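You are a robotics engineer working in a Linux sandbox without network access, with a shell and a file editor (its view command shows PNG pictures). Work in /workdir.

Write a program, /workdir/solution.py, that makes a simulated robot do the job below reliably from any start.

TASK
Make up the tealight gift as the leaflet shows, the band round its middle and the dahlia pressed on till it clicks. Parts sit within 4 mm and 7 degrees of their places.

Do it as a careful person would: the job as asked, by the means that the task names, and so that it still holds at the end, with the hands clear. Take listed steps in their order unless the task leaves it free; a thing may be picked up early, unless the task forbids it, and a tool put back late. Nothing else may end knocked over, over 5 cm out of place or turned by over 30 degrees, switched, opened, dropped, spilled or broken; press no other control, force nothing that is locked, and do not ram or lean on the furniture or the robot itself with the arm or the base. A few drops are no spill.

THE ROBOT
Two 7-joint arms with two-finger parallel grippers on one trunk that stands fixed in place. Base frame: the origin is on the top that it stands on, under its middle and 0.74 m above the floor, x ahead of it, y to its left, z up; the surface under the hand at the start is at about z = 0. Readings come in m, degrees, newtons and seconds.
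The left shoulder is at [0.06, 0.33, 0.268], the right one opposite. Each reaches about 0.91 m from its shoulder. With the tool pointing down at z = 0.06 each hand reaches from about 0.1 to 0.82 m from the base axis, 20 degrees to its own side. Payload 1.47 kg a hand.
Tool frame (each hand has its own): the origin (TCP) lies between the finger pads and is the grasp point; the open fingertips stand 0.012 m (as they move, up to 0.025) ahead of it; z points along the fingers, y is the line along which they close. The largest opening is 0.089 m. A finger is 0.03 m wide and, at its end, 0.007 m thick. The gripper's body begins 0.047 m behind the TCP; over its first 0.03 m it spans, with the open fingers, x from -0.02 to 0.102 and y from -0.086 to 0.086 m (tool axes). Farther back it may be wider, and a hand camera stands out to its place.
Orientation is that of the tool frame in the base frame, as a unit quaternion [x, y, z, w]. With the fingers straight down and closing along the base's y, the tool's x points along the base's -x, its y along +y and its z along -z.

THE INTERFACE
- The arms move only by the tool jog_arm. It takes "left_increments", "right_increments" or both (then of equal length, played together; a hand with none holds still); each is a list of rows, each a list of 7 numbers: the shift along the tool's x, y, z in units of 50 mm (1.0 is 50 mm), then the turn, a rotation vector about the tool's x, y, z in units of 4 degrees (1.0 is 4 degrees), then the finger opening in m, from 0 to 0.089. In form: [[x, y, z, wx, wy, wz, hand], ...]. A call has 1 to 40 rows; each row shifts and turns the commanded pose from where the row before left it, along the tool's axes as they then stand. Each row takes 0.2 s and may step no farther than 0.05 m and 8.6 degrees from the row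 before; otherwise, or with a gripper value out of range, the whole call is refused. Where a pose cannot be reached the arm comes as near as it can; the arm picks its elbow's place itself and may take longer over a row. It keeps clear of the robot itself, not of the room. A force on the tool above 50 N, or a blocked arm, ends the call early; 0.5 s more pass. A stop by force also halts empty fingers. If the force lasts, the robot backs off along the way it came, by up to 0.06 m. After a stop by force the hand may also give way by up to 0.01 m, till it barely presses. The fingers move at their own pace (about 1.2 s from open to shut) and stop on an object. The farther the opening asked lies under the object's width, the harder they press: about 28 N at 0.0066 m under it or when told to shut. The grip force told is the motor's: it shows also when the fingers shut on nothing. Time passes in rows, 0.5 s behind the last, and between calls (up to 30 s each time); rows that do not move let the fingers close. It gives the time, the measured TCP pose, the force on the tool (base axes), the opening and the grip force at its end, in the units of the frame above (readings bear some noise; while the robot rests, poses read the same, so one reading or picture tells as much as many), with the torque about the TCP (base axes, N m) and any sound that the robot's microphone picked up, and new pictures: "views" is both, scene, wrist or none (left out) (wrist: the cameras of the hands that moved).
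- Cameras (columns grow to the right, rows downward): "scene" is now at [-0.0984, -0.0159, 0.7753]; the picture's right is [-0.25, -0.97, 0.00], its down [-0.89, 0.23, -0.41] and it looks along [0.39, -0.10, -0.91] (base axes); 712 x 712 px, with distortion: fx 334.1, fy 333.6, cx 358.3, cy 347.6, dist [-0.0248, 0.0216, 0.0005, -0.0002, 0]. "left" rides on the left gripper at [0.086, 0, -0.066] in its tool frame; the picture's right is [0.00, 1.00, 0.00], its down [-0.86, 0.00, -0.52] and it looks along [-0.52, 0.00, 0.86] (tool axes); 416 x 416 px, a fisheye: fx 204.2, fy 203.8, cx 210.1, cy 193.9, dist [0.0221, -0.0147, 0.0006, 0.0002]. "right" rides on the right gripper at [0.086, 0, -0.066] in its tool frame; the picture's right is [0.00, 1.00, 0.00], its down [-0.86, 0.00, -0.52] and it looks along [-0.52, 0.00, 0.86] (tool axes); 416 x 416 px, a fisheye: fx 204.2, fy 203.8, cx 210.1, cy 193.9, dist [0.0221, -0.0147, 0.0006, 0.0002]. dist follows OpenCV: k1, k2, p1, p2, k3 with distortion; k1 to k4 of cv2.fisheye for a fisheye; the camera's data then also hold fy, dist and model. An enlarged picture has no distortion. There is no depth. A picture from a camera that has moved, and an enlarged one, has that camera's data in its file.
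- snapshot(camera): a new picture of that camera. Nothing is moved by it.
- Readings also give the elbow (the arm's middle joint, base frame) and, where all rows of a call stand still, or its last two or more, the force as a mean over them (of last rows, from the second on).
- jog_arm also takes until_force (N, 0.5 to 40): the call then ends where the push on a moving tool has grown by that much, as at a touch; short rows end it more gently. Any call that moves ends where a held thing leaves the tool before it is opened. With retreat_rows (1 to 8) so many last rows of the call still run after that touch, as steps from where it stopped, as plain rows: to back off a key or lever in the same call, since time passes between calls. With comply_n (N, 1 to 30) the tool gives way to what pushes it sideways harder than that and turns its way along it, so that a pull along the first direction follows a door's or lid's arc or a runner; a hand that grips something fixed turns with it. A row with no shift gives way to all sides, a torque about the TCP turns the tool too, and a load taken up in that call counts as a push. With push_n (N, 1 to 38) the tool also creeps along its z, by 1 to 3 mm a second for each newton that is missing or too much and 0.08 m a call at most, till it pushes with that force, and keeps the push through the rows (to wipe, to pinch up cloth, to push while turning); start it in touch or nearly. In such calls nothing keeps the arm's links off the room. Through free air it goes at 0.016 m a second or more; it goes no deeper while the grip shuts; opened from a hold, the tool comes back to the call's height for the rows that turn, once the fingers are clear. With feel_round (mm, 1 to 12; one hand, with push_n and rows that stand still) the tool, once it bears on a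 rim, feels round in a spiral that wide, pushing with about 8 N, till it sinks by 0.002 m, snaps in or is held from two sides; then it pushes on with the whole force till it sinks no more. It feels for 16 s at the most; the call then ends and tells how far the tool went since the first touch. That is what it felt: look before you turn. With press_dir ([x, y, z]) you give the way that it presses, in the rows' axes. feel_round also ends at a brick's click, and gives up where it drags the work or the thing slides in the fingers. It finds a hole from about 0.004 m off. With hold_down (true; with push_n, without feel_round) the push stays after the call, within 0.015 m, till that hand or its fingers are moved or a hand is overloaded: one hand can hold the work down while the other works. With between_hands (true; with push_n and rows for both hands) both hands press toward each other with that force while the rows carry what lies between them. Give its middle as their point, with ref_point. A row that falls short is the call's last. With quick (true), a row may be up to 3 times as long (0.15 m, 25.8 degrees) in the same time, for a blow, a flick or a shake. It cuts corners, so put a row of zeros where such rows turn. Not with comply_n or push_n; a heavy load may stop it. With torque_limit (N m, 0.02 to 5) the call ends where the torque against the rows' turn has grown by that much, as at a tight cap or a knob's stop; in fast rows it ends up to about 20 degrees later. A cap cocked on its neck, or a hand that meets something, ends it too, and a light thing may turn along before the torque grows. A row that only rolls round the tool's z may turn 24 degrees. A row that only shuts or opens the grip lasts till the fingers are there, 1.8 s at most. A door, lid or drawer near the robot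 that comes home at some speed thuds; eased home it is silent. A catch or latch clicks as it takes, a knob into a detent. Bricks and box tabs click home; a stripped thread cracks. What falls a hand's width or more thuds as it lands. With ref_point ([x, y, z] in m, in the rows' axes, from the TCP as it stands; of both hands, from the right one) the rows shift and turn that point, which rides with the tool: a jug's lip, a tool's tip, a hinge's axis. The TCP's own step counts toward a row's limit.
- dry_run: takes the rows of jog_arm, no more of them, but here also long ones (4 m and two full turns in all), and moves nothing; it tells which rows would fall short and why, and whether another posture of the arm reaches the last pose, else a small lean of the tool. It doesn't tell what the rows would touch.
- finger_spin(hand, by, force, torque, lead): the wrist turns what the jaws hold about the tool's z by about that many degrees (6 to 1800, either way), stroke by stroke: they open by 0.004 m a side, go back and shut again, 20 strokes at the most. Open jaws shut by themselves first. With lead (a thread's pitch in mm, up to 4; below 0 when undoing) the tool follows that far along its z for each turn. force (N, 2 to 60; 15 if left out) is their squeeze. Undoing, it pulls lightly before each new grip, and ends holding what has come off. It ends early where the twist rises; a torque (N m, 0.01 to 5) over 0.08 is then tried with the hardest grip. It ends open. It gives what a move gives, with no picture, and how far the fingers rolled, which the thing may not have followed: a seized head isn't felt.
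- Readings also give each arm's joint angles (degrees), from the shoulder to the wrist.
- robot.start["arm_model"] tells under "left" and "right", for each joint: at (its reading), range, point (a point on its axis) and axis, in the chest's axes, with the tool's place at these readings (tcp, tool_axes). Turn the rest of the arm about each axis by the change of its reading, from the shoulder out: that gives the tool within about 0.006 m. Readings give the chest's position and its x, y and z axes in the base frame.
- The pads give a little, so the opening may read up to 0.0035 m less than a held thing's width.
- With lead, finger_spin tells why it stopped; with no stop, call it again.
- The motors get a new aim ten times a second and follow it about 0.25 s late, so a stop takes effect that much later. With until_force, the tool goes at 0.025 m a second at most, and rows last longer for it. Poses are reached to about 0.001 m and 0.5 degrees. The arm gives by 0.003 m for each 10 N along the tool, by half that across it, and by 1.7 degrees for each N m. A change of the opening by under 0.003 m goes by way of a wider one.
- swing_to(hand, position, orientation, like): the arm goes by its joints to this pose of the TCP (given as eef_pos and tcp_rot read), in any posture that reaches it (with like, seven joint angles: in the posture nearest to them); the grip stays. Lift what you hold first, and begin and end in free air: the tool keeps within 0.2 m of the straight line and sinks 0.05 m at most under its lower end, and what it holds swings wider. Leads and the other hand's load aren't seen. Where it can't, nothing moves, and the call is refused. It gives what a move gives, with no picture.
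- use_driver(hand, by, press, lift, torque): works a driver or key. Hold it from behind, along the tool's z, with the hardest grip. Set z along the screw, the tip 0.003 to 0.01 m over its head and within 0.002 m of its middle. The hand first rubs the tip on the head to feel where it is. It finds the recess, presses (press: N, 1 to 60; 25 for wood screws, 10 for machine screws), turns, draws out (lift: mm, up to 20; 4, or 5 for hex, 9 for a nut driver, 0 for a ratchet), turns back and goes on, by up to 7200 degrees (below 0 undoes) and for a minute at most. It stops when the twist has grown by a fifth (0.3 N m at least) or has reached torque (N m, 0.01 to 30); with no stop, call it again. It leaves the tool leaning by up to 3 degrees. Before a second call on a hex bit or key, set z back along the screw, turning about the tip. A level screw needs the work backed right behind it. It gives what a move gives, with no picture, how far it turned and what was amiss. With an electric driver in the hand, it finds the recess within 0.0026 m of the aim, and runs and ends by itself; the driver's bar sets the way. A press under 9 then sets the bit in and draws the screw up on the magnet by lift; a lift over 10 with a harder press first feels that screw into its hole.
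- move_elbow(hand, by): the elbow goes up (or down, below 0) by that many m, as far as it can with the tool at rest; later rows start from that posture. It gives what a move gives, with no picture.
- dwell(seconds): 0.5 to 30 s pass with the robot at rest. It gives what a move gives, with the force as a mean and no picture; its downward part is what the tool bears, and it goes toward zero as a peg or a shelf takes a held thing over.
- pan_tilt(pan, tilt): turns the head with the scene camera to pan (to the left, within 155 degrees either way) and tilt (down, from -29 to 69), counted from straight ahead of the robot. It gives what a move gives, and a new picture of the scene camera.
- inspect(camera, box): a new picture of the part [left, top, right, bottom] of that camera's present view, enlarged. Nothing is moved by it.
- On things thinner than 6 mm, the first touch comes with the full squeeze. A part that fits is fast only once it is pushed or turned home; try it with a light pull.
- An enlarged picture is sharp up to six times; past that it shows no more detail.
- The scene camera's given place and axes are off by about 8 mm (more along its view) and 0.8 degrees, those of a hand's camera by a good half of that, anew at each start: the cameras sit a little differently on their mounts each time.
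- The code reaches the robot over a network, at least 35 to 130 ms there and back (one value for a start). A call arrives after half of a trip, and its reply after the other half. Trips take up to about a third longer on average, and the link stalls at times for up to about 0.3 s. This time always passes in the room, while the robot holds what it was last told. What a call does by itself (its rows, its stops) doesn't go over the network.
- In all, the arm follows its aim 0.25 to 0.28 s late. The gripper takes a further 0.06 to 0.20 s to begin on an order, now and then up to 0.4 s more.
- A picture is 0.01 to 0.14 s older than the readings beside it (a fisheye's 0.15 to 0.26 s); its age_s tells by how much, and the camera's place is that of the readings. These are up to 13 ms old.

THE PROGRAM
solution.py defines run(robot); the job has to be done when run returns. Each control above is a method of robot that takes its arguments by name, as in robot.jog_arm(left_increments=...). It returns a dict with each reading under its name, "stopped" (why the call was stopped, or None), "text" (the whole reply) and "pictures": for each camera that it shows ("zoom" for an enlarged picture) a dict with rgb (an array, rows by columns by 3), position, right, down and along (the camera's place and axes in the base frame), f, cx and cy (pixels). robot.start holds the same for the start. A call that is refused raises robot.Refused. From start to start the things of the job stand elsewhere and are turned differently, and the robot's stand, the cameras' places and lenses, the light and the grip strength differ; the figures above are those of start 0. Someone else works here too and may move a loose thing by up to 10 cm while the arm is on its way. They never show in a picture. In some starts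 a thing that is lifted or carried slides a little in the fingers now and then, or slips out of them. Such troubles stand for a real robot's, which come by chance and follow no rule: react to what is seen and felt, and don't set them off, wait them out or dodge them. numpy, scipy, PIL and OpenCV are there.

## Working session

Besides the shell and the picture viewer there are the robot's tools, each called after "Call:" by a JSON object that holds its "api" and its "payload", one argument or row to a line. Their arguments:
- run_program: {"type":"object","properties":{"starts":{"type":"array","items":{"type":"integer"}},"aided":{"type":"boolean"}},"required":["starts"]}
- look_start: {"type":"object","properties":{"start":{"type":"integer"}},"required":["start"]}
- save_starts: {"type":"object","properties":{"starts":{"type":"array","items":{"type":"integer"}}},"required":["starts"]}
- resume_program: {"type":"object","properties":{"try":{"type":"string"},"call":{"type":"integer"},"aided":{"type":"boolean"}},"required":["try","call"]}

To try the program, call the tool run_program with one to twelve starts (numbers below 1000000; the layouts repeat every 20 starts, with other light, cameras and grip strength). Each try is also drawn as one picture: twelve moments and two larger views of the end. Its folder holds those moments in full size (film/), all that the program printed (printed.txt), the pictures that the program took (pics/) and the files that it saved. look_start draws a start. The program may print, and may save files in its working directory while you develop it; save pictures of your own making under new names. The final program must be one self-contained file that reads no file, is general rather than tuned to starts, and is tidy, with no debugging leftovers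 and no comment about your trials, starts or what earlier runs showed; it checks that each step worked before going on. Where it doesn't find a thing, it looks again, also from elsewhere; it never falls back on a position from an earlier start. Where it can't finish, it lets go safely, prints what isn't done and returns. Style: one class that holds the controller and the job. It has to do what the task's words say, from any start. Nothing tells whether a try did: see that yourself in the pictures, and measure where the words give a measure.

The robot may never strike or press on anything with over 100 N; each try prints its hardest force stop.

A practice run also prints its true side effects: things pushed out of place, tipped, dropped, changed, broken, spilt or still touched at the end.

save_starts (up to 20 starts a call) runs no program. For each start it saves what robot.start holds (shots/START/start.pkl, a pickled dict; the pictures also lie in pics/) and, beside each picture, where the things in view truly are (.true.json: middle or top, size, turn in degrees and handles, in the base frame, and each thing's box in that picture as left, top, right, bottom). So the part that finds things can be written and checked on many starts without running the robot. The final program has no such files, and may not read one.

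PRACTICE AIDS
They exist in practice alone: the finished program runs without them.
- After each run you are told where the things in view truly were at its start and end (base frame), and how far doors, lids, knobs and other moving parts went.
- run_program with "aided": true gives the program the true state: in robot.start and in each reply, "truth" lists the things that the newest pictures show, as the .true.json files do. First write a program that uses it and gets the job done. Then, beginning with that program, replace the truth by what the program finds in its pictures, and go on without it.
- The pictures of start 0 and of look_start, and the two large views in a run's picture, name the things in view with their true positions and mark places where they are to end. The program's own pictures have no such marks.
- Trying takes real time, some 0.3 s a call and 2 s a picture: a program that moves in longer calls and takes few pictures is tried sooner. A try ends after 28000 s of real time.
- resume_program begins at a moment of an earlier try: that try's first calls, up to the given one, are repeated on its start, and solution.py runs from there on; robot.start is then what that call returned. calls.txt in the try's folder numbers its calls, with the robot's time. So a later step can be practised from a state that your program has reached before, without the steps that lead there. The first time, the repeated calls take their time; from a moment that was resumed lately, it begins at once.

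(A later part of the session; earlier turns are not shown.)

```bash
cd /workdir; sed -n 420,830p dev/job.py
```

```text
                queue += [(cost + more + 0.15 * abs(hand.side * (w - wrist) + b - bearing), 0, g, s, e)
                          for e, more, w, b in ends or [(0, 0.05 * abs(wrist), wrist, bearing)] if cost + more < np.inf]

        def crowding(room):
            return np.inf if room < 0.7 else 4 * max(0, 10 - room)

        @cache
        def at_start(g, s):
            hand, grasp, _ = grasps[g]
            path = [starts[s] @ grasp, starts[s] @ shift(z=20) @ grasp, shift(z=60) @ starts[s] @ grasp]
            return min((price + crowding(min(self.hand_room(hand, T, width, opening, part, *ignore) for T in path)),
                        opening) for opening, price in ((width + 18, 0), (width + 9, 12)))

        @cache
        def at_goal(g, e):
            hand, grasp, _ = grasps[g]
            bases = [p for p in self.others() if distance(p.T, goals[e]) < 65 and p.name in ('tray', 'band', 'box')]
            skip = [part, *riders, *bases, *(rider for base in bases for rider in self.riders(base))]
            return crowding(self.hand_room(hand, goals[e] @ grasp, width, width + 10, *skip))

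        heapq.heapify(queue)
        blocked = 0
        while queue and blocked < 25:
            cost, stage, g, s, e = heapq.heappop(queue)
            hand, grasp, _ = grasps[g]
            if stage < (2 if goals else 1):
                cost += at_goal(g, e) if stage else at_start(g, s)[0]
                if cost < np.inf:
                    heapq.heappush(queue, (cost, stage + 1, g, s, e))
            elif not goals or self.route(hand, part, starts[s], inv(grasp), goals[e]):
                return SimpleNamespace(part=part, hand=hand, grasp=grasp, start=starts[s], opening=at_start(g, s)[1],
                                       goal=goals[e] if goals else None, cost=cost)
            else:
                blocked += 1
        return None

    def free_spots(self, part):
        """Yields lists of nearby poses on the board, away from other parts and the reserved zone, the best first."""
        places = sorted((self.board @ shift(x, y) @ pose(yaw=90) for x in range(-120, 121, 20)
                         for y in range(-300, 301, 20)), key=lambda T: distance(T, part.T))
        turns = range(0, 360, 180 if part.roll or part.kind.offsets is ALONG else 45)
        for margin, hands in ((25, all), (12, all), (12, any), (6, any)):
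            spots = []
            for T in places:
                if (len(spots) < 8 and hands(270 < distance(T, shoulder(hand)) < 620 for hand in self.hands)
                        and all(distance(T, U) > 50 for U in spots + [part.T])
                        and gap(part.kind.body, T, *self.reserved) > 10
                        and self.room(part.kind.body, T, part) > margin):
                    spots.append(T)
            if len(spots) > (2 if margin > 12 else 0):
                yield [T @ pose(yaw=turn) for T in spots for turn in turns]

    def choose_bench(self):
        """Picks the place to work at: along the board, in reach of both hands, with few parts in the way."""
        zone, loose = shape([WORK_ZONE], spacing=8), self.others(self.part('tray'))

        def cost(T):
            gaps = [gap(p.kind.body, p.T, zone, T) for p in loose if distance(p.T, T) < 230]
            return sum(100 if g < 0 else max(0, 20 - g) for g in gaps) + 0.15 * distance(T, pose((0.33, 0, 0)))

        self.bench = min((pose((x * MM, y * MM, BOARD_TOP), heading(self.board) + 90)
                          for x in range(300, 371, 14) for y in range(-120, 121, 20)), key=cost)
        self.reserved = (zone, self.bench)

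    # ------------------------------------------------------------ picking and placing

    def grasp(self, plan, also_see=None):
        """Grips a part as planned, after a last look from above."""
        hand, part = plan.hand, plan.part
        part.T, hand.opening, self.attempt = plan.start, plan.opening, plan
        self.travel(hand, shift(z=60) @ part.T @ plan.grasp)
        if abs(self.finger_gap(hand) - plan.opening) > 2:
            self.set_fingers(hand, plan.opening)
        for seen in filter(None, (part, also_see)):
            self.confirm(hand, seen)
        T = part.T @ plan.grasp
        self.settle(hand, part.T @ shift(z=24) @ plan.grasp, 1.0)
        if self.move(hand, T, step=5, touch=4) and self.move(hand, T, step=3, touch=4):
            raise RuntimeError(f'the fingers met something beside the {part.name}')
        self.settle(hand, T, 0.7)
        self.set_fingers(hand, part.kind.width - part.kind.squeeze)
        part.sure = False
        if self.reading[hand.name + '_gripper_force'] < 2 or abs(self.finger_gap(hand) - part.kind.width) > 3.5:
            self.release(hand, plan.opening)
            raise RuntimeError(f'the fingers missed the {part.name}')
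        x, _, z, _, pitch, _ = difference(self.tool(hand), T)
        hand.part, hand.source = part, part.T
        hand.grip = pose((x * MM, 0, z * MM), pitch=pitch) @ inv(plan.grasp)

    def release(self, hand, opening=None):
        """Lets go and lifts the hand off."""
        part, hand.part = hand.part, None
        self.set_fingers(hand, opening or part.kind.width + 10)
        self.move(hand, shift(z=60) @ self.tool(hand), step=15)

    def carry(self, hand, goals):
        """Carries the held part to above the first of the goals that it has a clear way to."""
        for goal in goals:
            ends = self.route(hand, hand.part, hand.part.T, hand.grip, goal)
            if ends:
                self.move(hand, ends[0], step=10)
                self.move(hand, ends[1], step=20, turn=6)
                return
        raise RuntimeError(f'the {hand.part.name} has no clear way')

    def lower(self, hand, goal, entry, force, slack):
        """Lines the held part up at the entry height and lowers it till it bears; tells whether that was at the goal."""
        self.settle(hand, shift(z=entry) @ goal @ inv(hand.grip), slack / 5.5)
        for _ in range(2):
            self.move(hand, shift(z=-3) @ goal @ inv(hand.grip), step=3, touch=force)
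            height = (hand.part.T[2, 3] - goal[2, 3]) / MM
            if height < 2:
                break
        if height < slack:
            hand.grip = inv(self.tool(hand)) @ shift(z=-height) @ hand.part.T
            self.note(hand.part, self.tool(hand) @ hand.grip)
        return height < slack

    def put_down(self, hand, goal):
        self.carry(hand, [goal])
        if not self.lower(hand, goal, 14, 2, 9):
            raise RuntimeError(f'something lies under the {hand.part.name}')
        self.release(hand)

    def plan_righting(self, part, spots):
        """Plans to set a band that has rolled over down on an edge, from which it tips onto its bottom."""
        goals = [rolled(T, -70 * np.sign(part.roll)) for T in spots]
        goals = [shift(z=8 - bottom(part.kind.outline, T)) @ T for T in goals]
        plans = [self.plan(part, [T @ pose(yaw=turn) for T in goals], turns=[turn], leans=(-20, 50))
                 for turn in (0, 180)]
        return min((plan for plan in plans if plan and plan.cost < 150), key=lambda plan: plan.cost, default=None)

    def set_aside(self, part):
        """Moves a measured part to a free spot on the board, and turns it up on the way if need be."""
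        for spots in self.free_spots(part):
            plan = (part.roll and self.plan_righting(part, spots)) or self.plan(part, spots)
            if plan:
                self.grasp(plan)
                self.put_down(plan.hand, plan.goal)
                part.T, part.roll = level(plan.goal @ shift(z=15), BOARD_TOP), 0
                return
        raise RuntimeError(f"the {part.name} can't be moved from where it lies")

    def fetch(self, part, goals=(), **choices):
        """Grips a part for one of the goals and gives the plan.

        Gives None if the part turns out to be there already, or if it or its neighbour had to be set aside first.
        """
        plan = (goals and self.plan(part, goals, **choices)) or self.plan(part)
        if not plan:
            close = [p for p in self.neighbours(part, 100) if p.name != 'box' and part not in self.riders(p)]
            plans = (self.plan(p) for k, p in enumerate(close) if self.plan(part, ignore=close[:k + 1]))
            plan, goals = next(filter(None, plans), None), ()
            if not plan:
                raise RuntimeError(f"the {part.name} can't be reached")
            part = plan.part
        self.locate(part, plan)
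        if any(sits_at(part, goal) for goal in goals) and not part.roll:
            return None
        plan = goals and self.lies_well(part) and self.plan(part, goals, **choices)
        if not plan:
            return self.set_aside(part)
        self.grasp(plan)
        return plan

    def make_room(self, *staying):
        """Sets one part aside that lies in the reserved zone; tells whether there was one."""
        for part in self.others(*staying):
            if gap(part.kind.body, part.T, *self.reserved) < 0:
                self.fetch(part)
                return True
        return False

    def assemble(self, plan, base, entry, force):
        """Puts the held part in or on another one, looking at both from close by before each try."""
        hand, part, seat = plan.hand, plan.part, inv(base.T) @ plan.goal
        for nudge in (0, 0, 0.8, -0.8):
            sides = sorted((65, -65), key=lambda y: distance(part.T, base.T @ seat @ shift(y=y)))
            self.carry(hand, [base.T @ seat @ shift(x, y) for x in (35, 0) for y in sides])
            self.check_grip(hand)
            self.confirm(hand, base)
            goal = base.T @ seat @ shift(x=nudge)
            self.carry(hand, [goal])
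            self.clicked = False
            if self.lower(hand, goal, entry, force, 2.5):
                return
        raise RuntimeError(f"the {part.name} won't go on the {base.name}")

    # ------------------------------------------------------------ the steps of the leaflet

    def place_tray(self):
        tray = self.part('tray')
        if not self.make_room(tray, *self.riders(tray)):
            plan = self.fetch(tray, either_way(self.bench))
            if plan:
                self.put_down(plan.hand, plan.goal)

    def filled_slots(self):
        tray = self.part('tray')
        return {slot: p for name, slot in SLOTS for p in self.others()
                if p.name == name and sits_at(p, tray.T @ shift(slot, 0, TRAY_FLOOR))}

    def add_tealight(self, name, slot):
        tray, filled = self.part('tray'), self.filled_slots()
        beside = [difference(tray.T, filled[x].T)[0] if x in filled else x for x in (slot - 40, slot + 40)]
        goal = tray.T @ shift(np.clip(np.mean(beside), slot - 1.5, slot + 1.5), 0, TRAY_FLOOR)
        loose = self.others(tray, *filled.values())
        light = min((p for p in loose if p.name == name), key=lambda p: distance(p.T, goal), default=None)
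        if not light:
            raise RuntimeError(f'one {name} tealight is nowhere to be seen')
        for other in loose:
            if other is not light and gap(other.kind.body, other.T, light.kind.body, goal) < -1:
                return self.fetch(other)
        plan = self.fetch(light, either_way(goal), leans=(0,), heights=(11,))
        if plan:
            self.assemble(plan, tray, 20, 2)
            self.release(plan.hand)
            view = self.photo_of(plan.hand, tray, 10)
            for part in [tray] + self.riders(tray):
                self.look_again(view, part, 4)

    def close_lid(self):
        lid, tray = self.part('lid'), self.part('tray')
        seat = tray.T @ shift(z=LID_SEAT)
        if sits_at(lid, seat):
            self.parts = [self.new_part('box', level(lid.T, BOARD_TOP))] + [
                p for p in self.parts if p.name in ('dahlia', 'band')]
            return
        plan = self.fetch(lid, either_way(seat), leans=LEANS[:5])
        if plan:
            self.assemble(plan, tray, 17.5, 3)
            self.release(plan.hand)

    def fit_band(self):
        """The band's bottom has to pass under the tray, so it goes on where the box overhangs the board's edge."""
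        box, band = self.part('box'), self.part('band')
        side = 1 if self.board[1, 3] < 0 else -1
        outer, inner = self.hands[::side]
        edge = self.board @ shift(difference(self.board, self.bench)[0], side * (390 + OVERHANG - 84)) @ pose(
            yaw=90 * side)
        bench, entry, box.T = facing(self.bench, edge), edge @ shift(112, 0, -8), facing(box.T, edge)
        if not self.riders(box):
            lane = np.vstack([apply(T, WORK_ZONE * MM) for T in (box.T, bench, edge, edge @ shift(70))])
            self.reserved = (shape([lane / MM], spacing=10), pose())
            if self.make_room(box, band):
                return
            if not sits_at(band, entry, 6):
                plan = self.fetch(band, either_way(entry))
                if plan:
                    self.put_down(plan.hand, plan.goal)
                return
        self.examine(box, inner)
        if not band.sure:
            self.examine(band, outer)
        if sits_at(band, level(box.T, BOARD_TOP), 2.5) or not (self.riders(box) or sits_at(band, entry, 6)):
            return
        threaded = self.riders(box) and difference(box.T, band.T)[0] < 73
        self.hold(inner, box, -71.5)
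        if not threaded:
            self.move(inner, edge @ inv(inner.grip), step=12, turn=3, press=STEADYING)
        band.T = facing(band.T, edge) @ HALF_TURN
        self.hold(outer, band, -3, box)
        if not threaded:
            self.thread(outer, box)
        self.centre_band(outer, inner, bench)

    def examine(self, part, hand):
        plan = self.plan(part, hands=[hand]) or self.plan(part)
        if not plan:
            raise RuntimeError(f"the {part.name} can't be reached")
        self.locate(part, plan)

    def hold(self, hand, part, offset, also_see=None):
        """Grips the box or the band with the hand leaning away from where the other hand will be."""
        plan = self.plan(part, hands=[hand], leans=(-16,), turns=[0], offsets=[offset])
        if not plan:
            raise RuntimeError(f"the {part.name} can't be held for sliding the band on")
        self.grasp(plan, also_see)
        hand.source = None

    def thread(self, hand, box):
        """Slides the held band over the overhanging end of the box."""
        def at(along, depth):
            return level(box.T, BOARD_TOP) @ shift(along, 0, -depth) @ HALF_TURN @ inv(hand.grip)

        self.move(hand, at(110, 2.2), step=4)
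        for depth in (2.2, 1.4, 3.0, 2.2):
            self.settle(hand, at(101, depth), 0.35)
            if not (self.move(hand, at(91, depth), step=1.2, touch=3)
                    or self.move(hand, at(69, depth + 0.3), step=3, touch=4)):
                return
            self.move(hand, at(104, depth), step=3)
            self.confirm(hand, box)
        self.move(hand, at(112, 8), step=2, touch=2)
        raise RuntimeError("the band won't go over the end of the box")

    def centre_band(self, outer, inner, bench):
        """Pushes the box through the held band, lifts the two back to the bench, and sets the band exactly."""
        def off_centre():
            return pose(difference(box.T, band.T)[0] * MM * level(box.T)[:3, 0])

        def shift_both(M, **how):
            return self.move_together([(hand, M @ self.tool(hand)) for hand in self.hands], turn=3, **how)

        box, band = inner.part, outer.part
        if self.move(inner, off_centre() @ self.tool(inner), step=5, touch=10, press=STEADYING):
            raise RuntimeError('the band sticks on the box')
        if shift_both(shift(z=6.5) @ level(box.T, BOARD_TOP) @ inv(box.T), step=2, touch=8):
            raise RuntimeError('the band catches on the board')
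        shift_both(shift(z=6) @ bench @ inv(box.T), step=10)
        for _ in range(3):
            self.confirm(outer, box)
            if distance(off_centre(), pose()) < 1:
                break
            self.settle(outer, inv(off_centre()) @ self.tool(outer), 0.6)
        shift_both(shift(z=-6), step=1.2, touch=3)
        self.release(inner)
        self.release(outer)
        box.T, band.T, box.sure = level(box.T, BOARD_TOP + 1.5 * MM), level(band.T, BOARD_TOP), False

    def press_dahlia(self):
        dahlia, band = self.part('dahlia'), self.part('band')
        goals = [band.T @ pose((0, 0, BAND_TOP * MM), yaw) for yaw in range(15, 360, 30)]
        if sits_at(dahlia, goals[0]):
            plan = self.plan(dahlia, leans=(0,))
            if not plan:
                raise RuntimeError("the dahlia can't be reached")
            self.grasp(plan)
        else:
            plan = self.fetch(dahlia, goals, leans=LEANS[:3])
            if not plan:
                return
            self.assemble(plan, band, 7, 6)
        if not self.clicked:
            self.move(plan.hand, shift(z=-6) @ self.tool(plan.hand), step=1, touch=10)
        self.release(plan.hand)
        if not self.clicked:
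            raise RuntimeError("the dahlia didn't click")

    def next_step(self):
        """The first thing that the leaflet still asks for, as (what, how); None when the gift is made."""
        if self.scene_error is None:
            return 'finding the board', self.get_bearings
        if not self.others():
            return 'finding the parts', self.survey
        if self.bench is None:
            return 'the tray', self.choose_bench
        box = self.part('box')
        if not box:
            if not sits_at(self.part('tray'), self.bench, 6):
                return 'the tray', self.place_tray
            empty = [(name, slot) for name, slot in SLOTS if slot not in self.filled_slots()]
            if empty:
                return f'the {empty[0][0]} tealights', lambda: self.add_tealight(*empty[0])
            return 'the lid', self.close_lid
        band = self.part('band')
        if not self.clicked and not (box.sure and sits_at(band, level(box.T, BOARD_TOP), 2.5)):
            return 'the band', self.fit_band
        if not (self.clicked and sits_at(self.part('dahlia'), band.T @ shift(z=BAND_TOP))):
            return 'the dahlia', self.press_dahlia
        return None

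    def let_go(self):
        """Puts back what the hands still hold, and takes them clear."""
        for hand in self.hands:
            try:
                if hand.part and hand.source is not None:
                    self.put_down(hand, hand.source)
                elif not hand.part and self.tool(hand)[2, 3] < 0.08:
                    self.move(hand, shift(z=60) @ self.tool(hand), step=10)
            except (RuntimeError, self.robot.Refused) as trouble:
                print(f'While letting go: {trouble}.')
                if hand.part:
                    self.move(hand, shift(z=8 - bottom(hand.part.kind.body, hand.part.T)) @ self.tool(hand),
                              step=3, touch=2)
            if hand.part:
                self.release(hand)
        for hand in self.hands:
            self.park(hand)

    def make_gift(self):
        what, troubles, lost = 'finding the board', 0, False
        for _ in range(90):
            try:
                if lost:
                    self.let_go()
                    if self.others():
                        self.survey()
                    lost = False
                step = self.next_step()
                if not step:
                    what = None
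                    break
                (what, action), self.attempt = step, None
                action()
            except (RuntimeError, self.robot.Refused) as trouble:
                print(f'Trouble with {what}: {trouble}.')
                if self.attempt:
                    self.attempt.part.failed.append((self.attempt.hand, self.attempt.start @ self.attempt.grasp))
                troubles, lost = troubles + 1, True
                if troubles > 14:
                    break
        try:
            self.let_go()
        except (RuntimeError, self.robot.Refused) as trouble:
            print(f"The hands couldn't be taken clear: {trouble}.")
        print(f'Not done: {what}, and whatever follows it on the leaflet.' if what else 'The gift is made up.')


def run(robot):
    GiftMaker(robot).make_gift()
```

```bash
cd /workdir; cat dev/parts.py dev/body.py
```

```text
# ---------------------------------------------------------------- the things of the job (mm, origin under the middle)

def block(x, y, top, bottom=0.0):
    return corners((-x, x), (-y, y), (bottom, top))


def drum(radius, top, bottom=0.0, n=12):
    return np.vstack([ring(radius, bottom, n), ring(radius, top, n)])


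def face(x, y, z, **how):
    """A level rectangle whose edges are sought from within."""
    return shape(loops=[corners((-x, x), (-y, y), (z,))[[0, 1, 3, 2]]], **how)


def kind(outlines, body, width, heights, period=180, offsets=(0,), squeeze=5.0):
    """A sort of part: what may show of it, what it fills, its symmetry, and how wide, high and where it is gripped.

    Card is crushed by the full grip, so the fingers are only asked to close to squeeze mm under the width.
    """
    return SimpleNamespace(outline=outlines[0], outlines=outlines, body=shape(body, spacing=4), width=width,
                           heights=heights, period=period, offsets=offsets, squeeze=squeeze)


# The dahlia's axes pass between two petals, where flat fingers hold it without turning it.
PETALS = np.vstack([apply(pose(yaw=a), [[22.1, -1.6, 7.5], [22.1, 1.6, 7.5], [18.6, 5, 8]]) for a in range(15, 360, 30)])
TRAY_WALLS = [block(82, 23.1, 12)] + [corners((80.3 * s, 81.7 * s), (-22.6, 22.6), (1, 20)) for s in (1, -1)]
WAX = ring(17.8, 16.4)[::-1]
BOARD = shape([block(160, 390, 0, -8)], spacing=6)
ALONG = (0, 25, -25, 50, -50)
TEALIGHT = kind([shape(loops=[ring(19, 17)]), shape(loops=[WAX])], [drum(19, 17)], 37.6, (4, 7, 11.5), period=15)
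KINDS = dict(
    tray=kind([shape(TRAY_WALLS)], TRAY_WALLS, 46, (3, 6), offsets=ALONG, squeeze=4),
    peach=TEALIGHT,
    ivory=TEALIGHT,
    lid=kind([shape([block(84, 25, 17)]), face(84, 25, 17)], [block(84, 25, 17)], 50, (4, 7), offsets=ALONG),
    box=kind([shape([block(84, 25, 21.5, 4.5), block(82, 23, 5)]), face(84, 25, 21.5)], [block(84, 25, 21.5)], 50, (7,),
             offsets=ALONG, squeeze=6),
    band=kind([shape([block(13, 27.3, 25.8)], spacing=1.5), face(9.7, 27.3, 25.8, striped=True)],
              [block(13, 27.3, 25.8), drum(2.5, 30, 25.8)], 54.6, (6, 9)),
    dahlia=kind([shape(loops=[PETALS, ring(4.6, 13.2, 12)])], [np.vstack([drum(21, 8), ring(4.3, 16, 12)])], 39.8,
                (2.5, 5), period=30))


# ---------------------------------------------------------------- finding things on a map of the table

CELL = 2 * MM
MAP = np.stack(np.meshgrid(np.arange(0.03, 0.62, CELL), np.arange(-0.64, 0.64, CELL), [BOARD_TOP], indexing='ij'),
               -1)[:, :, 0]


def ramp(value, low, high):
    return np.clip((value - low) / (high - low), 0, 1).astype(np.float32)


def near(T, x, y):
    """The cells of the map within x and y mm of a pose, in its own axes."""
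    dx, dy = MAP[:, :1, 0] - T[0, 3], MAP[:1, :, 1] - T[1, 3]
    return (abs(dx * T[0, 0] + dy * T[1, 0]) < x * MM) & (abs(dx * T[0, 1] + dy * T[1, 1]) < y * MM)


def table_map(views, board=None):
    """The views laid on the board's plane; where the board is known, in units of its own colour."""
    colour, best = np.ones(MAP.shape, np.float32), np.ones(MAP.shape[:2])
    for view in views:
        uv = project(view, MAP)
        off_centre = abs(2 * uv / view.rgb.shape[1::-1] - 1).max(2)
        seen = sample(SimpleNamespace(rgb=cv2.GaussianBlur(view.rgb, (0, 0), 1)), uv)
        if board is not None:
            on_board = near(board, 150, 380) & (off_centre < 1)
            if not on_board.any():
                continue
            grey = seen[on_board].mean(1)
            seen /= np.median(seen[on_board][grey <= 1.3 * np.percentile(grey, 35)], axis=0) + 1e-3
        colour[off_centre < best] = seen[off_centre < best]
        best = np.minimum(best, off_centre)
    return colour


def tints(colour):
    """Brightness, and how far each colour leans toward orange and toward pink."""
    light = colour.mean(-1) + 1e-3
    red, green, blue = np.moveaxis(colour, -1, 0)
    return light, (red - blue) / light, ((red + blue) / 2 - green) / light


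def colour_evidence(colour):
    """For each cell of the map, how much it looks like each part (0 to 1)."""
    light, warm, rosy = tints(colour)
    pale = ramp(warm, 0.45, 0.35) * ramp(light, 1.3, 1.8)
    peach = ramp(warm, 0.45, 0.6) * ramp(light, 1.6, 2.2) * ramp(rosy, 0.25, 0.15)
    flowers = ramp(cv2.blur(abs(rosy - cv2.blur(rosy, (5, 5))), (3, 3)), 0.015, 0.035)
    pink = ramp(rosy, 0.12, 0.25)
    return dict(peach=peach, ivory=ramp(warm - 2 * rosy, 0.18, 0.28) * pale * ramp(light, 2.2, 2.8),
                tray=np.maximum(ramp(warm - 2 * rosy, 0.11, 0.17) * pale, peach), lid=flowers, box=flowers,
                band=pink, dahlia=pink, knob=ramp(rosy, 0.15, 0.05) * ramp(light, 1.8, 2.6))


def match_score(evidence, points, eye, place, yaw):
    """How well the silhouette of the points, as seen at the given place, stands out at each cell."""
    world = apply(pose(place, yaw), points)
    shadow = (eye + (world - eye) * (BOARD_TOP - eye[2]) / (world[:, 2:] - eye[2]) - place)[:, 1::-1] / CELL
    half = np.ceil(abs(shadow).max(0)).astype(int) + 5
    inside = np.zeros(2 * half[::-1] + 1, np.uint8)
    cv2.fillConvexPoly(inside, cv2.convexHull(np.rint((shadow + half) * 8).astype(np.int32)), 1, shift=3)
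    around = cv2.dilate(inside, cv2.getStructuringElement(cv2.MORPH_ELLIPSE, (9, 9))) - inside
    return cv2.filter2D(evidence, -1, inside / inside.sum() - around / around.sum(), borderType=cv2.BORDER_CONSTANT)


def best_match(evidence, points, eye, yaws=(0,), bonus=0.0):
    """The pose on the board's plane at which the points' silhouette fits best, and its score."""
    bonus = np.broadcast_to(bonus, evidence.shape)
    place, window = np.array([0.33, 0, BOARD_TOP]), np.s_[:, :]
    for _ in range(2):
        found = []
        for yaw in yaws:
            score = match_score(evidence[window], points, eye, place, yaw) + bonus[window]
            found.append((score.max(), yaw, np.unravel_index(score.argmax(), score.shape)))
        score, yaw, cell = max(found)
        place = MAP[window][cell]
        half = int(np.linalg.norm(points, axis=1).max() / CELL) + 25
        window = tuple(slice(max(k - half, 0), k + half) for k in cell)
        yaws = yaw + np.arange(-8, 9, 2) if len(yaws) > 1 else yaws
    return pose(place, yaw), score


def find_part(name, evidence, eye, taken):
    """The likeliest pose of a part on the map, outside the cells taken by other things, and its score."""
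    round_part = KINDS[name].period < 180
    bonus = -1.0 * taken
    if name == 'dahlia':
        knob = match_score(evidence['knob'], ring(4, 15) * MM, eye, np.array([0.33, 0, BOARD_TOP]), 0)
        bonus += 0.5 * cv2.dilate(knob, np.ones((5, 5))) - 0.2
    return best_match(evidence[name], KINDS[name].outline.points, eye, (0,) if round_part else range(0, 180, 12), bonus)


def find_board(views):
    """The board's pose as the views show it, and the share of its outline that was seen."""
    grey = table_map(views).mean(2)
    dark = ramp(grey / np.percentile(grey, 80), 0.55, 0.4) * (grey > 1)
    guess, _ = best_match(dark, BOARD.points, views[0].T[:3, 3], (-6, 0, 6))
    return fit(views, BOARD, guess, [10, 10, 40, 2, 2, 2], reach=16, tolerance=1)


# ---------------------------------------------------------------- measuring a part in close views

def resting_poses(part_kind, T, board, doubt):
    """How a part may lie at its place (on the board, on the table, on the board's edge), and how far it may tilt."""
    flat = pose((*T[:2, 3], BOARD_TOP), heading(T))
    local = apply(inv(board), flat[:3, 3])[:2] / MM
    axis = np.argmax(abs(local) - [160, 390])
    beyond = abs(local[axis]) - [160, 390][axis]
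    outward = board[:3, axis] * np.sign(local[axis])
    reach = (part_kind.body.points @ flat[:3, :3].T @ outward).max() / MM
    poses = [(flat, 0)] if beyond < doubt else []
    if beyond > reach - doubt:
        poses.append((shift(z=-8) @ flat, 0))
    if -doubt < beyond < reach + doubt:
        slope = np.arcsin(8 / (np.clip(beyond, 0, reach) + reach))
        lean = [0, 0, reach * MM * np.sin(slope) - BOARD_TOP, *slope * np.cross([0, 0, 1], outward)]
        poses += [(shifted(flat, np.eye(3), np.array(lean) * [1, 1, 1, k, k, 1]), 8) for k in (1, 1.35)]
    return poses


def measure(views, part_kind, guesses, doubt):
    """The best fit of a part from guesses (pose, possible tilt) that may be off by doubt mm, and its quality."""
    found = []
    spin = 0 if part_kind is TEALIGHT else min(8, doubt)
    yaws = (0, 10, 20) if part_kind.period == 30 and doubt > 6 else (0,)
    for (T, slant), yaw, model in itertools.product(guesses, yaws, part_kind.outlines):
        T = T @ pose(yaw=yaw)
        passes = [[doubt, doubt, 0, 0, 0, spin]] + [[3, 3, 4, slant, slant, spin / 3]] * bool(slant)
        for freedom in passes + [[doubt, 1.5, 2 * bool(slant), slant / 2, slant / 2, spin / 4]]:
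            T, quality = fit(views, model, T, freedom, T[:3, :3])
        found.append((T, quality - 0.08 * bool(slant)))
    return max(found, key=lambda f: f[1])


def find_pose(views, part_kind, T, board):
    """A part's pose near T: resting as usual, else at any small height and tilt; with the fit's quality."""
    raised = [T[2, 3]] if T[2, 3] > BOARD_TOP + MM else []
    for these, doubt in ((views[:1], 14), (views, 4)):
        places = [T @ shift(x) for x in ((0, 22, -22) if doubt > 4 and part_kind.offsets is ALONG else (0,))]
        guesses = [guess for U in places for guess in resting_poses(part_kind, U, board, doubt)]
        T, quality = measure(these, part_kind, guesses + [(level(T, z), 0) for z in raised], doubt)
    if quality < 0.6:
        U, other = measure(views, part_kind, [(level(T, z * MM), 12) for z in (5, 14, 22, 30)], 10)
        if other > quality + 0.1:
            flat = abs(U[2, 3] - BOARD_TOP) < 3 * MM and tilt(U) < 2.5 and not raised
            return level(U, BOARD_TOP) if flat else U, other
    return T, quality


def rolled(T, angle):
    """The band's pose turned about its width, through its middle."""
    return T @ shift(z=12.9) @ pose(pitch=angle) @ shift(z=-12.9)


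def band_roll(views, T):
    """By how many degrees the band lies rolled from upright, told by where its golden stud shows or may hide."""
    stud = np.vstack([ring(1.8, z, 8) for z in (27, 28, 29)]) * MM
    scores = {}
    for roll, view in itertools.product((0, 90, -90), views):
        U = rolled(T, roll)
        shown = stud[~crosses(KINDS['band'].outline.solids, apply(inv(U), view.T[:3, 3]), stud, 1.0)]
        if len(shown) >= 6:
            light, warm, rosy = tints(sample(view, project(view, np.array([apply(U @ shift(y=y), shown)
                                                                           for y in (0, -9, 9)]))))
            gold = np.percentile(warm - 2 * rosy, 80, axis=1)
            scores[roll] = max(scores.get(roll, 0), gold[0] - gold[1:].max())
    return max({0: 0.2, 90: 0.15, -90: 0.15, 180: 0.1, **scores}.items(), key=lambda item: item[1])[0]


# ---------------------------------------------------------------- the robot's build

DOWN = pose(pitch=180)
HALF_TURN = pose(yaw=180)
MOUNT = pose((0.0865, 0, -0.0663), pitch=-31.15) @ pose(yaw=90)
UPPER_ARM, FOREARM, WRIST_OFFSET, HAND_LENGTH = 0.2977, 0.3512, 0.076, 0.247
# The head's pole, the arms' bases and the upper arms as they stand when parked, each with a margin.
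TRUNK = shape([drum(radius, top, low) + (x, y, 0) for x, y, radius, low, top in (
    (0, 0, 58, 0, 30), (0, 0, 42, 0, 700), (60, 330, 72, 0, 700), (60, -330, 72, 0, 700),
    (76, 256, 68, 210, 700), (76, -256, 68, 210, 700))], spacing=25)
# The leaflet that leans behind the board, and the wall on the right, in the board's frame.
BACKDROP = shape([np.vstack([corners((172, 420), (-255, 255), (-8,)), corners((362, 420), (-255, 255), (257,))]),
                  corners((-400, 400), (-700, -630), (-8, 900))], spacing=25)


def fingertip(opening):
    """How far the fingertips stand ahead of the TCP."""
    return np.interp(opening, [25, 40, 55, 70, 88.6], [25, 24.1, 22, 18.8, 12.4])


def finger_solids(narrow, wide):
    tip = fingertip(narrow)
    return [np.vstack([corners((-15.5, 15.5), (s * narrow / 2, s * (wide / 2 + 7.5)), (tip,)),
                       corners((-17, 17), (s * narrow / 2, s * (wide / 2 + 25)), (tip - 60,))]) for s in (1, -1)]


@cache
def hand_shape(narrow, wide):
    """The room that a hand takes with its fingers anywhere between two openings."""
    linkage, camera = corners((-25, 25), (-86, 86), (-47, -95)), corners((0, 105), (-22, 22), (-47, -100))
    return shape(finger_solids(narrow, wide) + [linkage, camera, drum(52, -80, -300, 8)], spacing=7)


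def grasp_pose(width, height, offset, lean):
    """The tool in a part's frame, with the fingertips' lowest corner at the given height."""
    tip = fingertip(width)
    T = DOWN @ pose(pitch=lean) @ shift(x=np.clip(0.35 * lean, -7, 7), z=-tip)
    return shift(offset, 0, height - apply(T, corners((-15, 15), (0,), (tip,)) * MM)[:, 2].min() / MM) @ T


def shoulder(hand):
    T = np.eye(4)
    T[:3, 3] = 0.06, 0.33 * hand.side, 0.268
    return T


def azimuth(hand, T):
    return np.degrees(np.arctan2(T[1, 3] - 0.33 * hand.side, T[0, 3] - 0.06))


def wrist_angle(hand, T):
    """The last joint's angle when the elbow is up."""
    return wrap(180 + hand.side * (heading(T @ DOWN) - azimuth(hand, T)))


def strain(hand, T):
    """How awkward a tool pose is for an arm: 0 when easy, infinite when out of reach or behind the head's pole."""
    base = shoulder(hand)[:3, 3]
    arm = T[:3, 3] - HAND_LENGTH * T[:3, 2] - base
    along = arm @ T[:3, 2]
    span = np.hypot(along, np.sqrt(arm @ arm - along ** 2) - WRIST_OFFSET)
    pole = np.linalg.norm(base[:2] + arm[:2] * np.clip(-(base[:2] @ arm[:2]) / (arm[:2] @ arm[:2]), 0, 1))
    margin = min(span - 0.141, UPPER_ARM + FOREARM - span, 2 * (pole - 0.07)) / MM
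    wrist = abs(wrist_angle(hand, T))
    return np.inf if margin < 12 or wrist > 166 else max(0, 70 - margin) + max(0, wrist - 120)


def posture(hand, T):
    """Approximate joint angles for a tool pose, with the elbow up."""
    arm = T[:3, 3] - HAND_LENGTH * T[:3, 2] - shoulder(hand)[:3, 3]
    out = np.hypot(*arm[:2])
    a, b, c = UPPER_ARM, FOREARM, np.clip(np.hypot(out - WRIST_OFFSET, arm[2]), 0.141, 0.648)
    lift = np.degrees(np.arctan2(out - WRIST_OFFSET, arm[2]) - np.arccos((a * a + c * c - b * b) / (2 * a * c))) - 10.2
    elbow = 202.9 - np.degrees(np.arccos((a * a + b * b - c * c) / (2 * a * b)))
    bend = 180 - lift - elbow - np.degrees(np.arcsin(T[:2, 2] @ arm[:2] / out))
    return [float(angle) for angle in (-hand.side * np.degrees(np.arctan2(arm[1], arm[0])), lift, 0, elbow, 0, bend,
                                       wrist_angle(hand, T))]


def twist(hand, a, b):
    """The turn about the vertical from one tool pose to another, the way round that the wrist allows."""
    rough = hand.side * (wrist_angle(hand, b) - wrist_angle(hand, a)) + azimuth(hand, b) - azimuth(hand, a)
    return rough + wrap(heading(b @ inv(a)) - rough)


def path_length(hand, a, b, step, turn):
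    """How many steps of at most the given shift and turn lead from one tool pose to another."""
    spin = twist(hand, a, b)
    angle = abs(spin) + np.linalg.norm(difference(pose(yaw=spin) @ a, b)[3:])
    return int(max(np.linalg.norm(b[:3, 3] - a[:3, 3]) / MM / step, angle / turn)) + 1


def straight_path(hand, a, b, n):
    spin = twist(hand, a, b)
    main = np.array([*(b[:3, 3] - a[:3, 3]), 0, 0, np.radians(spin)])
    rest = np.append([0, 0, 0], np.radians(difference(pose(yaw=spin) @ a, b)[3:]))
    return [shifted(a, np.eye(3), main * k / n) @ motion(rest * k / n) for k in range(n + 1)]


def swing_path(hand, a, b, n=12):
    """About the way that the tool takes when the arm moves by its joints."""
    sweep = azimuth(hand, b) - azimuth(hand, a)
    turns = [shoulder(hand) @ pose(yaw=sweep * k / n) @ inv(shoulder(hand)) for k in range(n + 1)]
    return [turn @ T for turn, T in zip(turns, straight_path(hand, a, inv(turns[-1]) @ b, n))]


def at_least(z, T):
    return shift(z=max(0, z - T[2, 3] / MM)) @ T


def bottom(model, T):
    return apply(T, model.points)[:, 2].min() / MM
```

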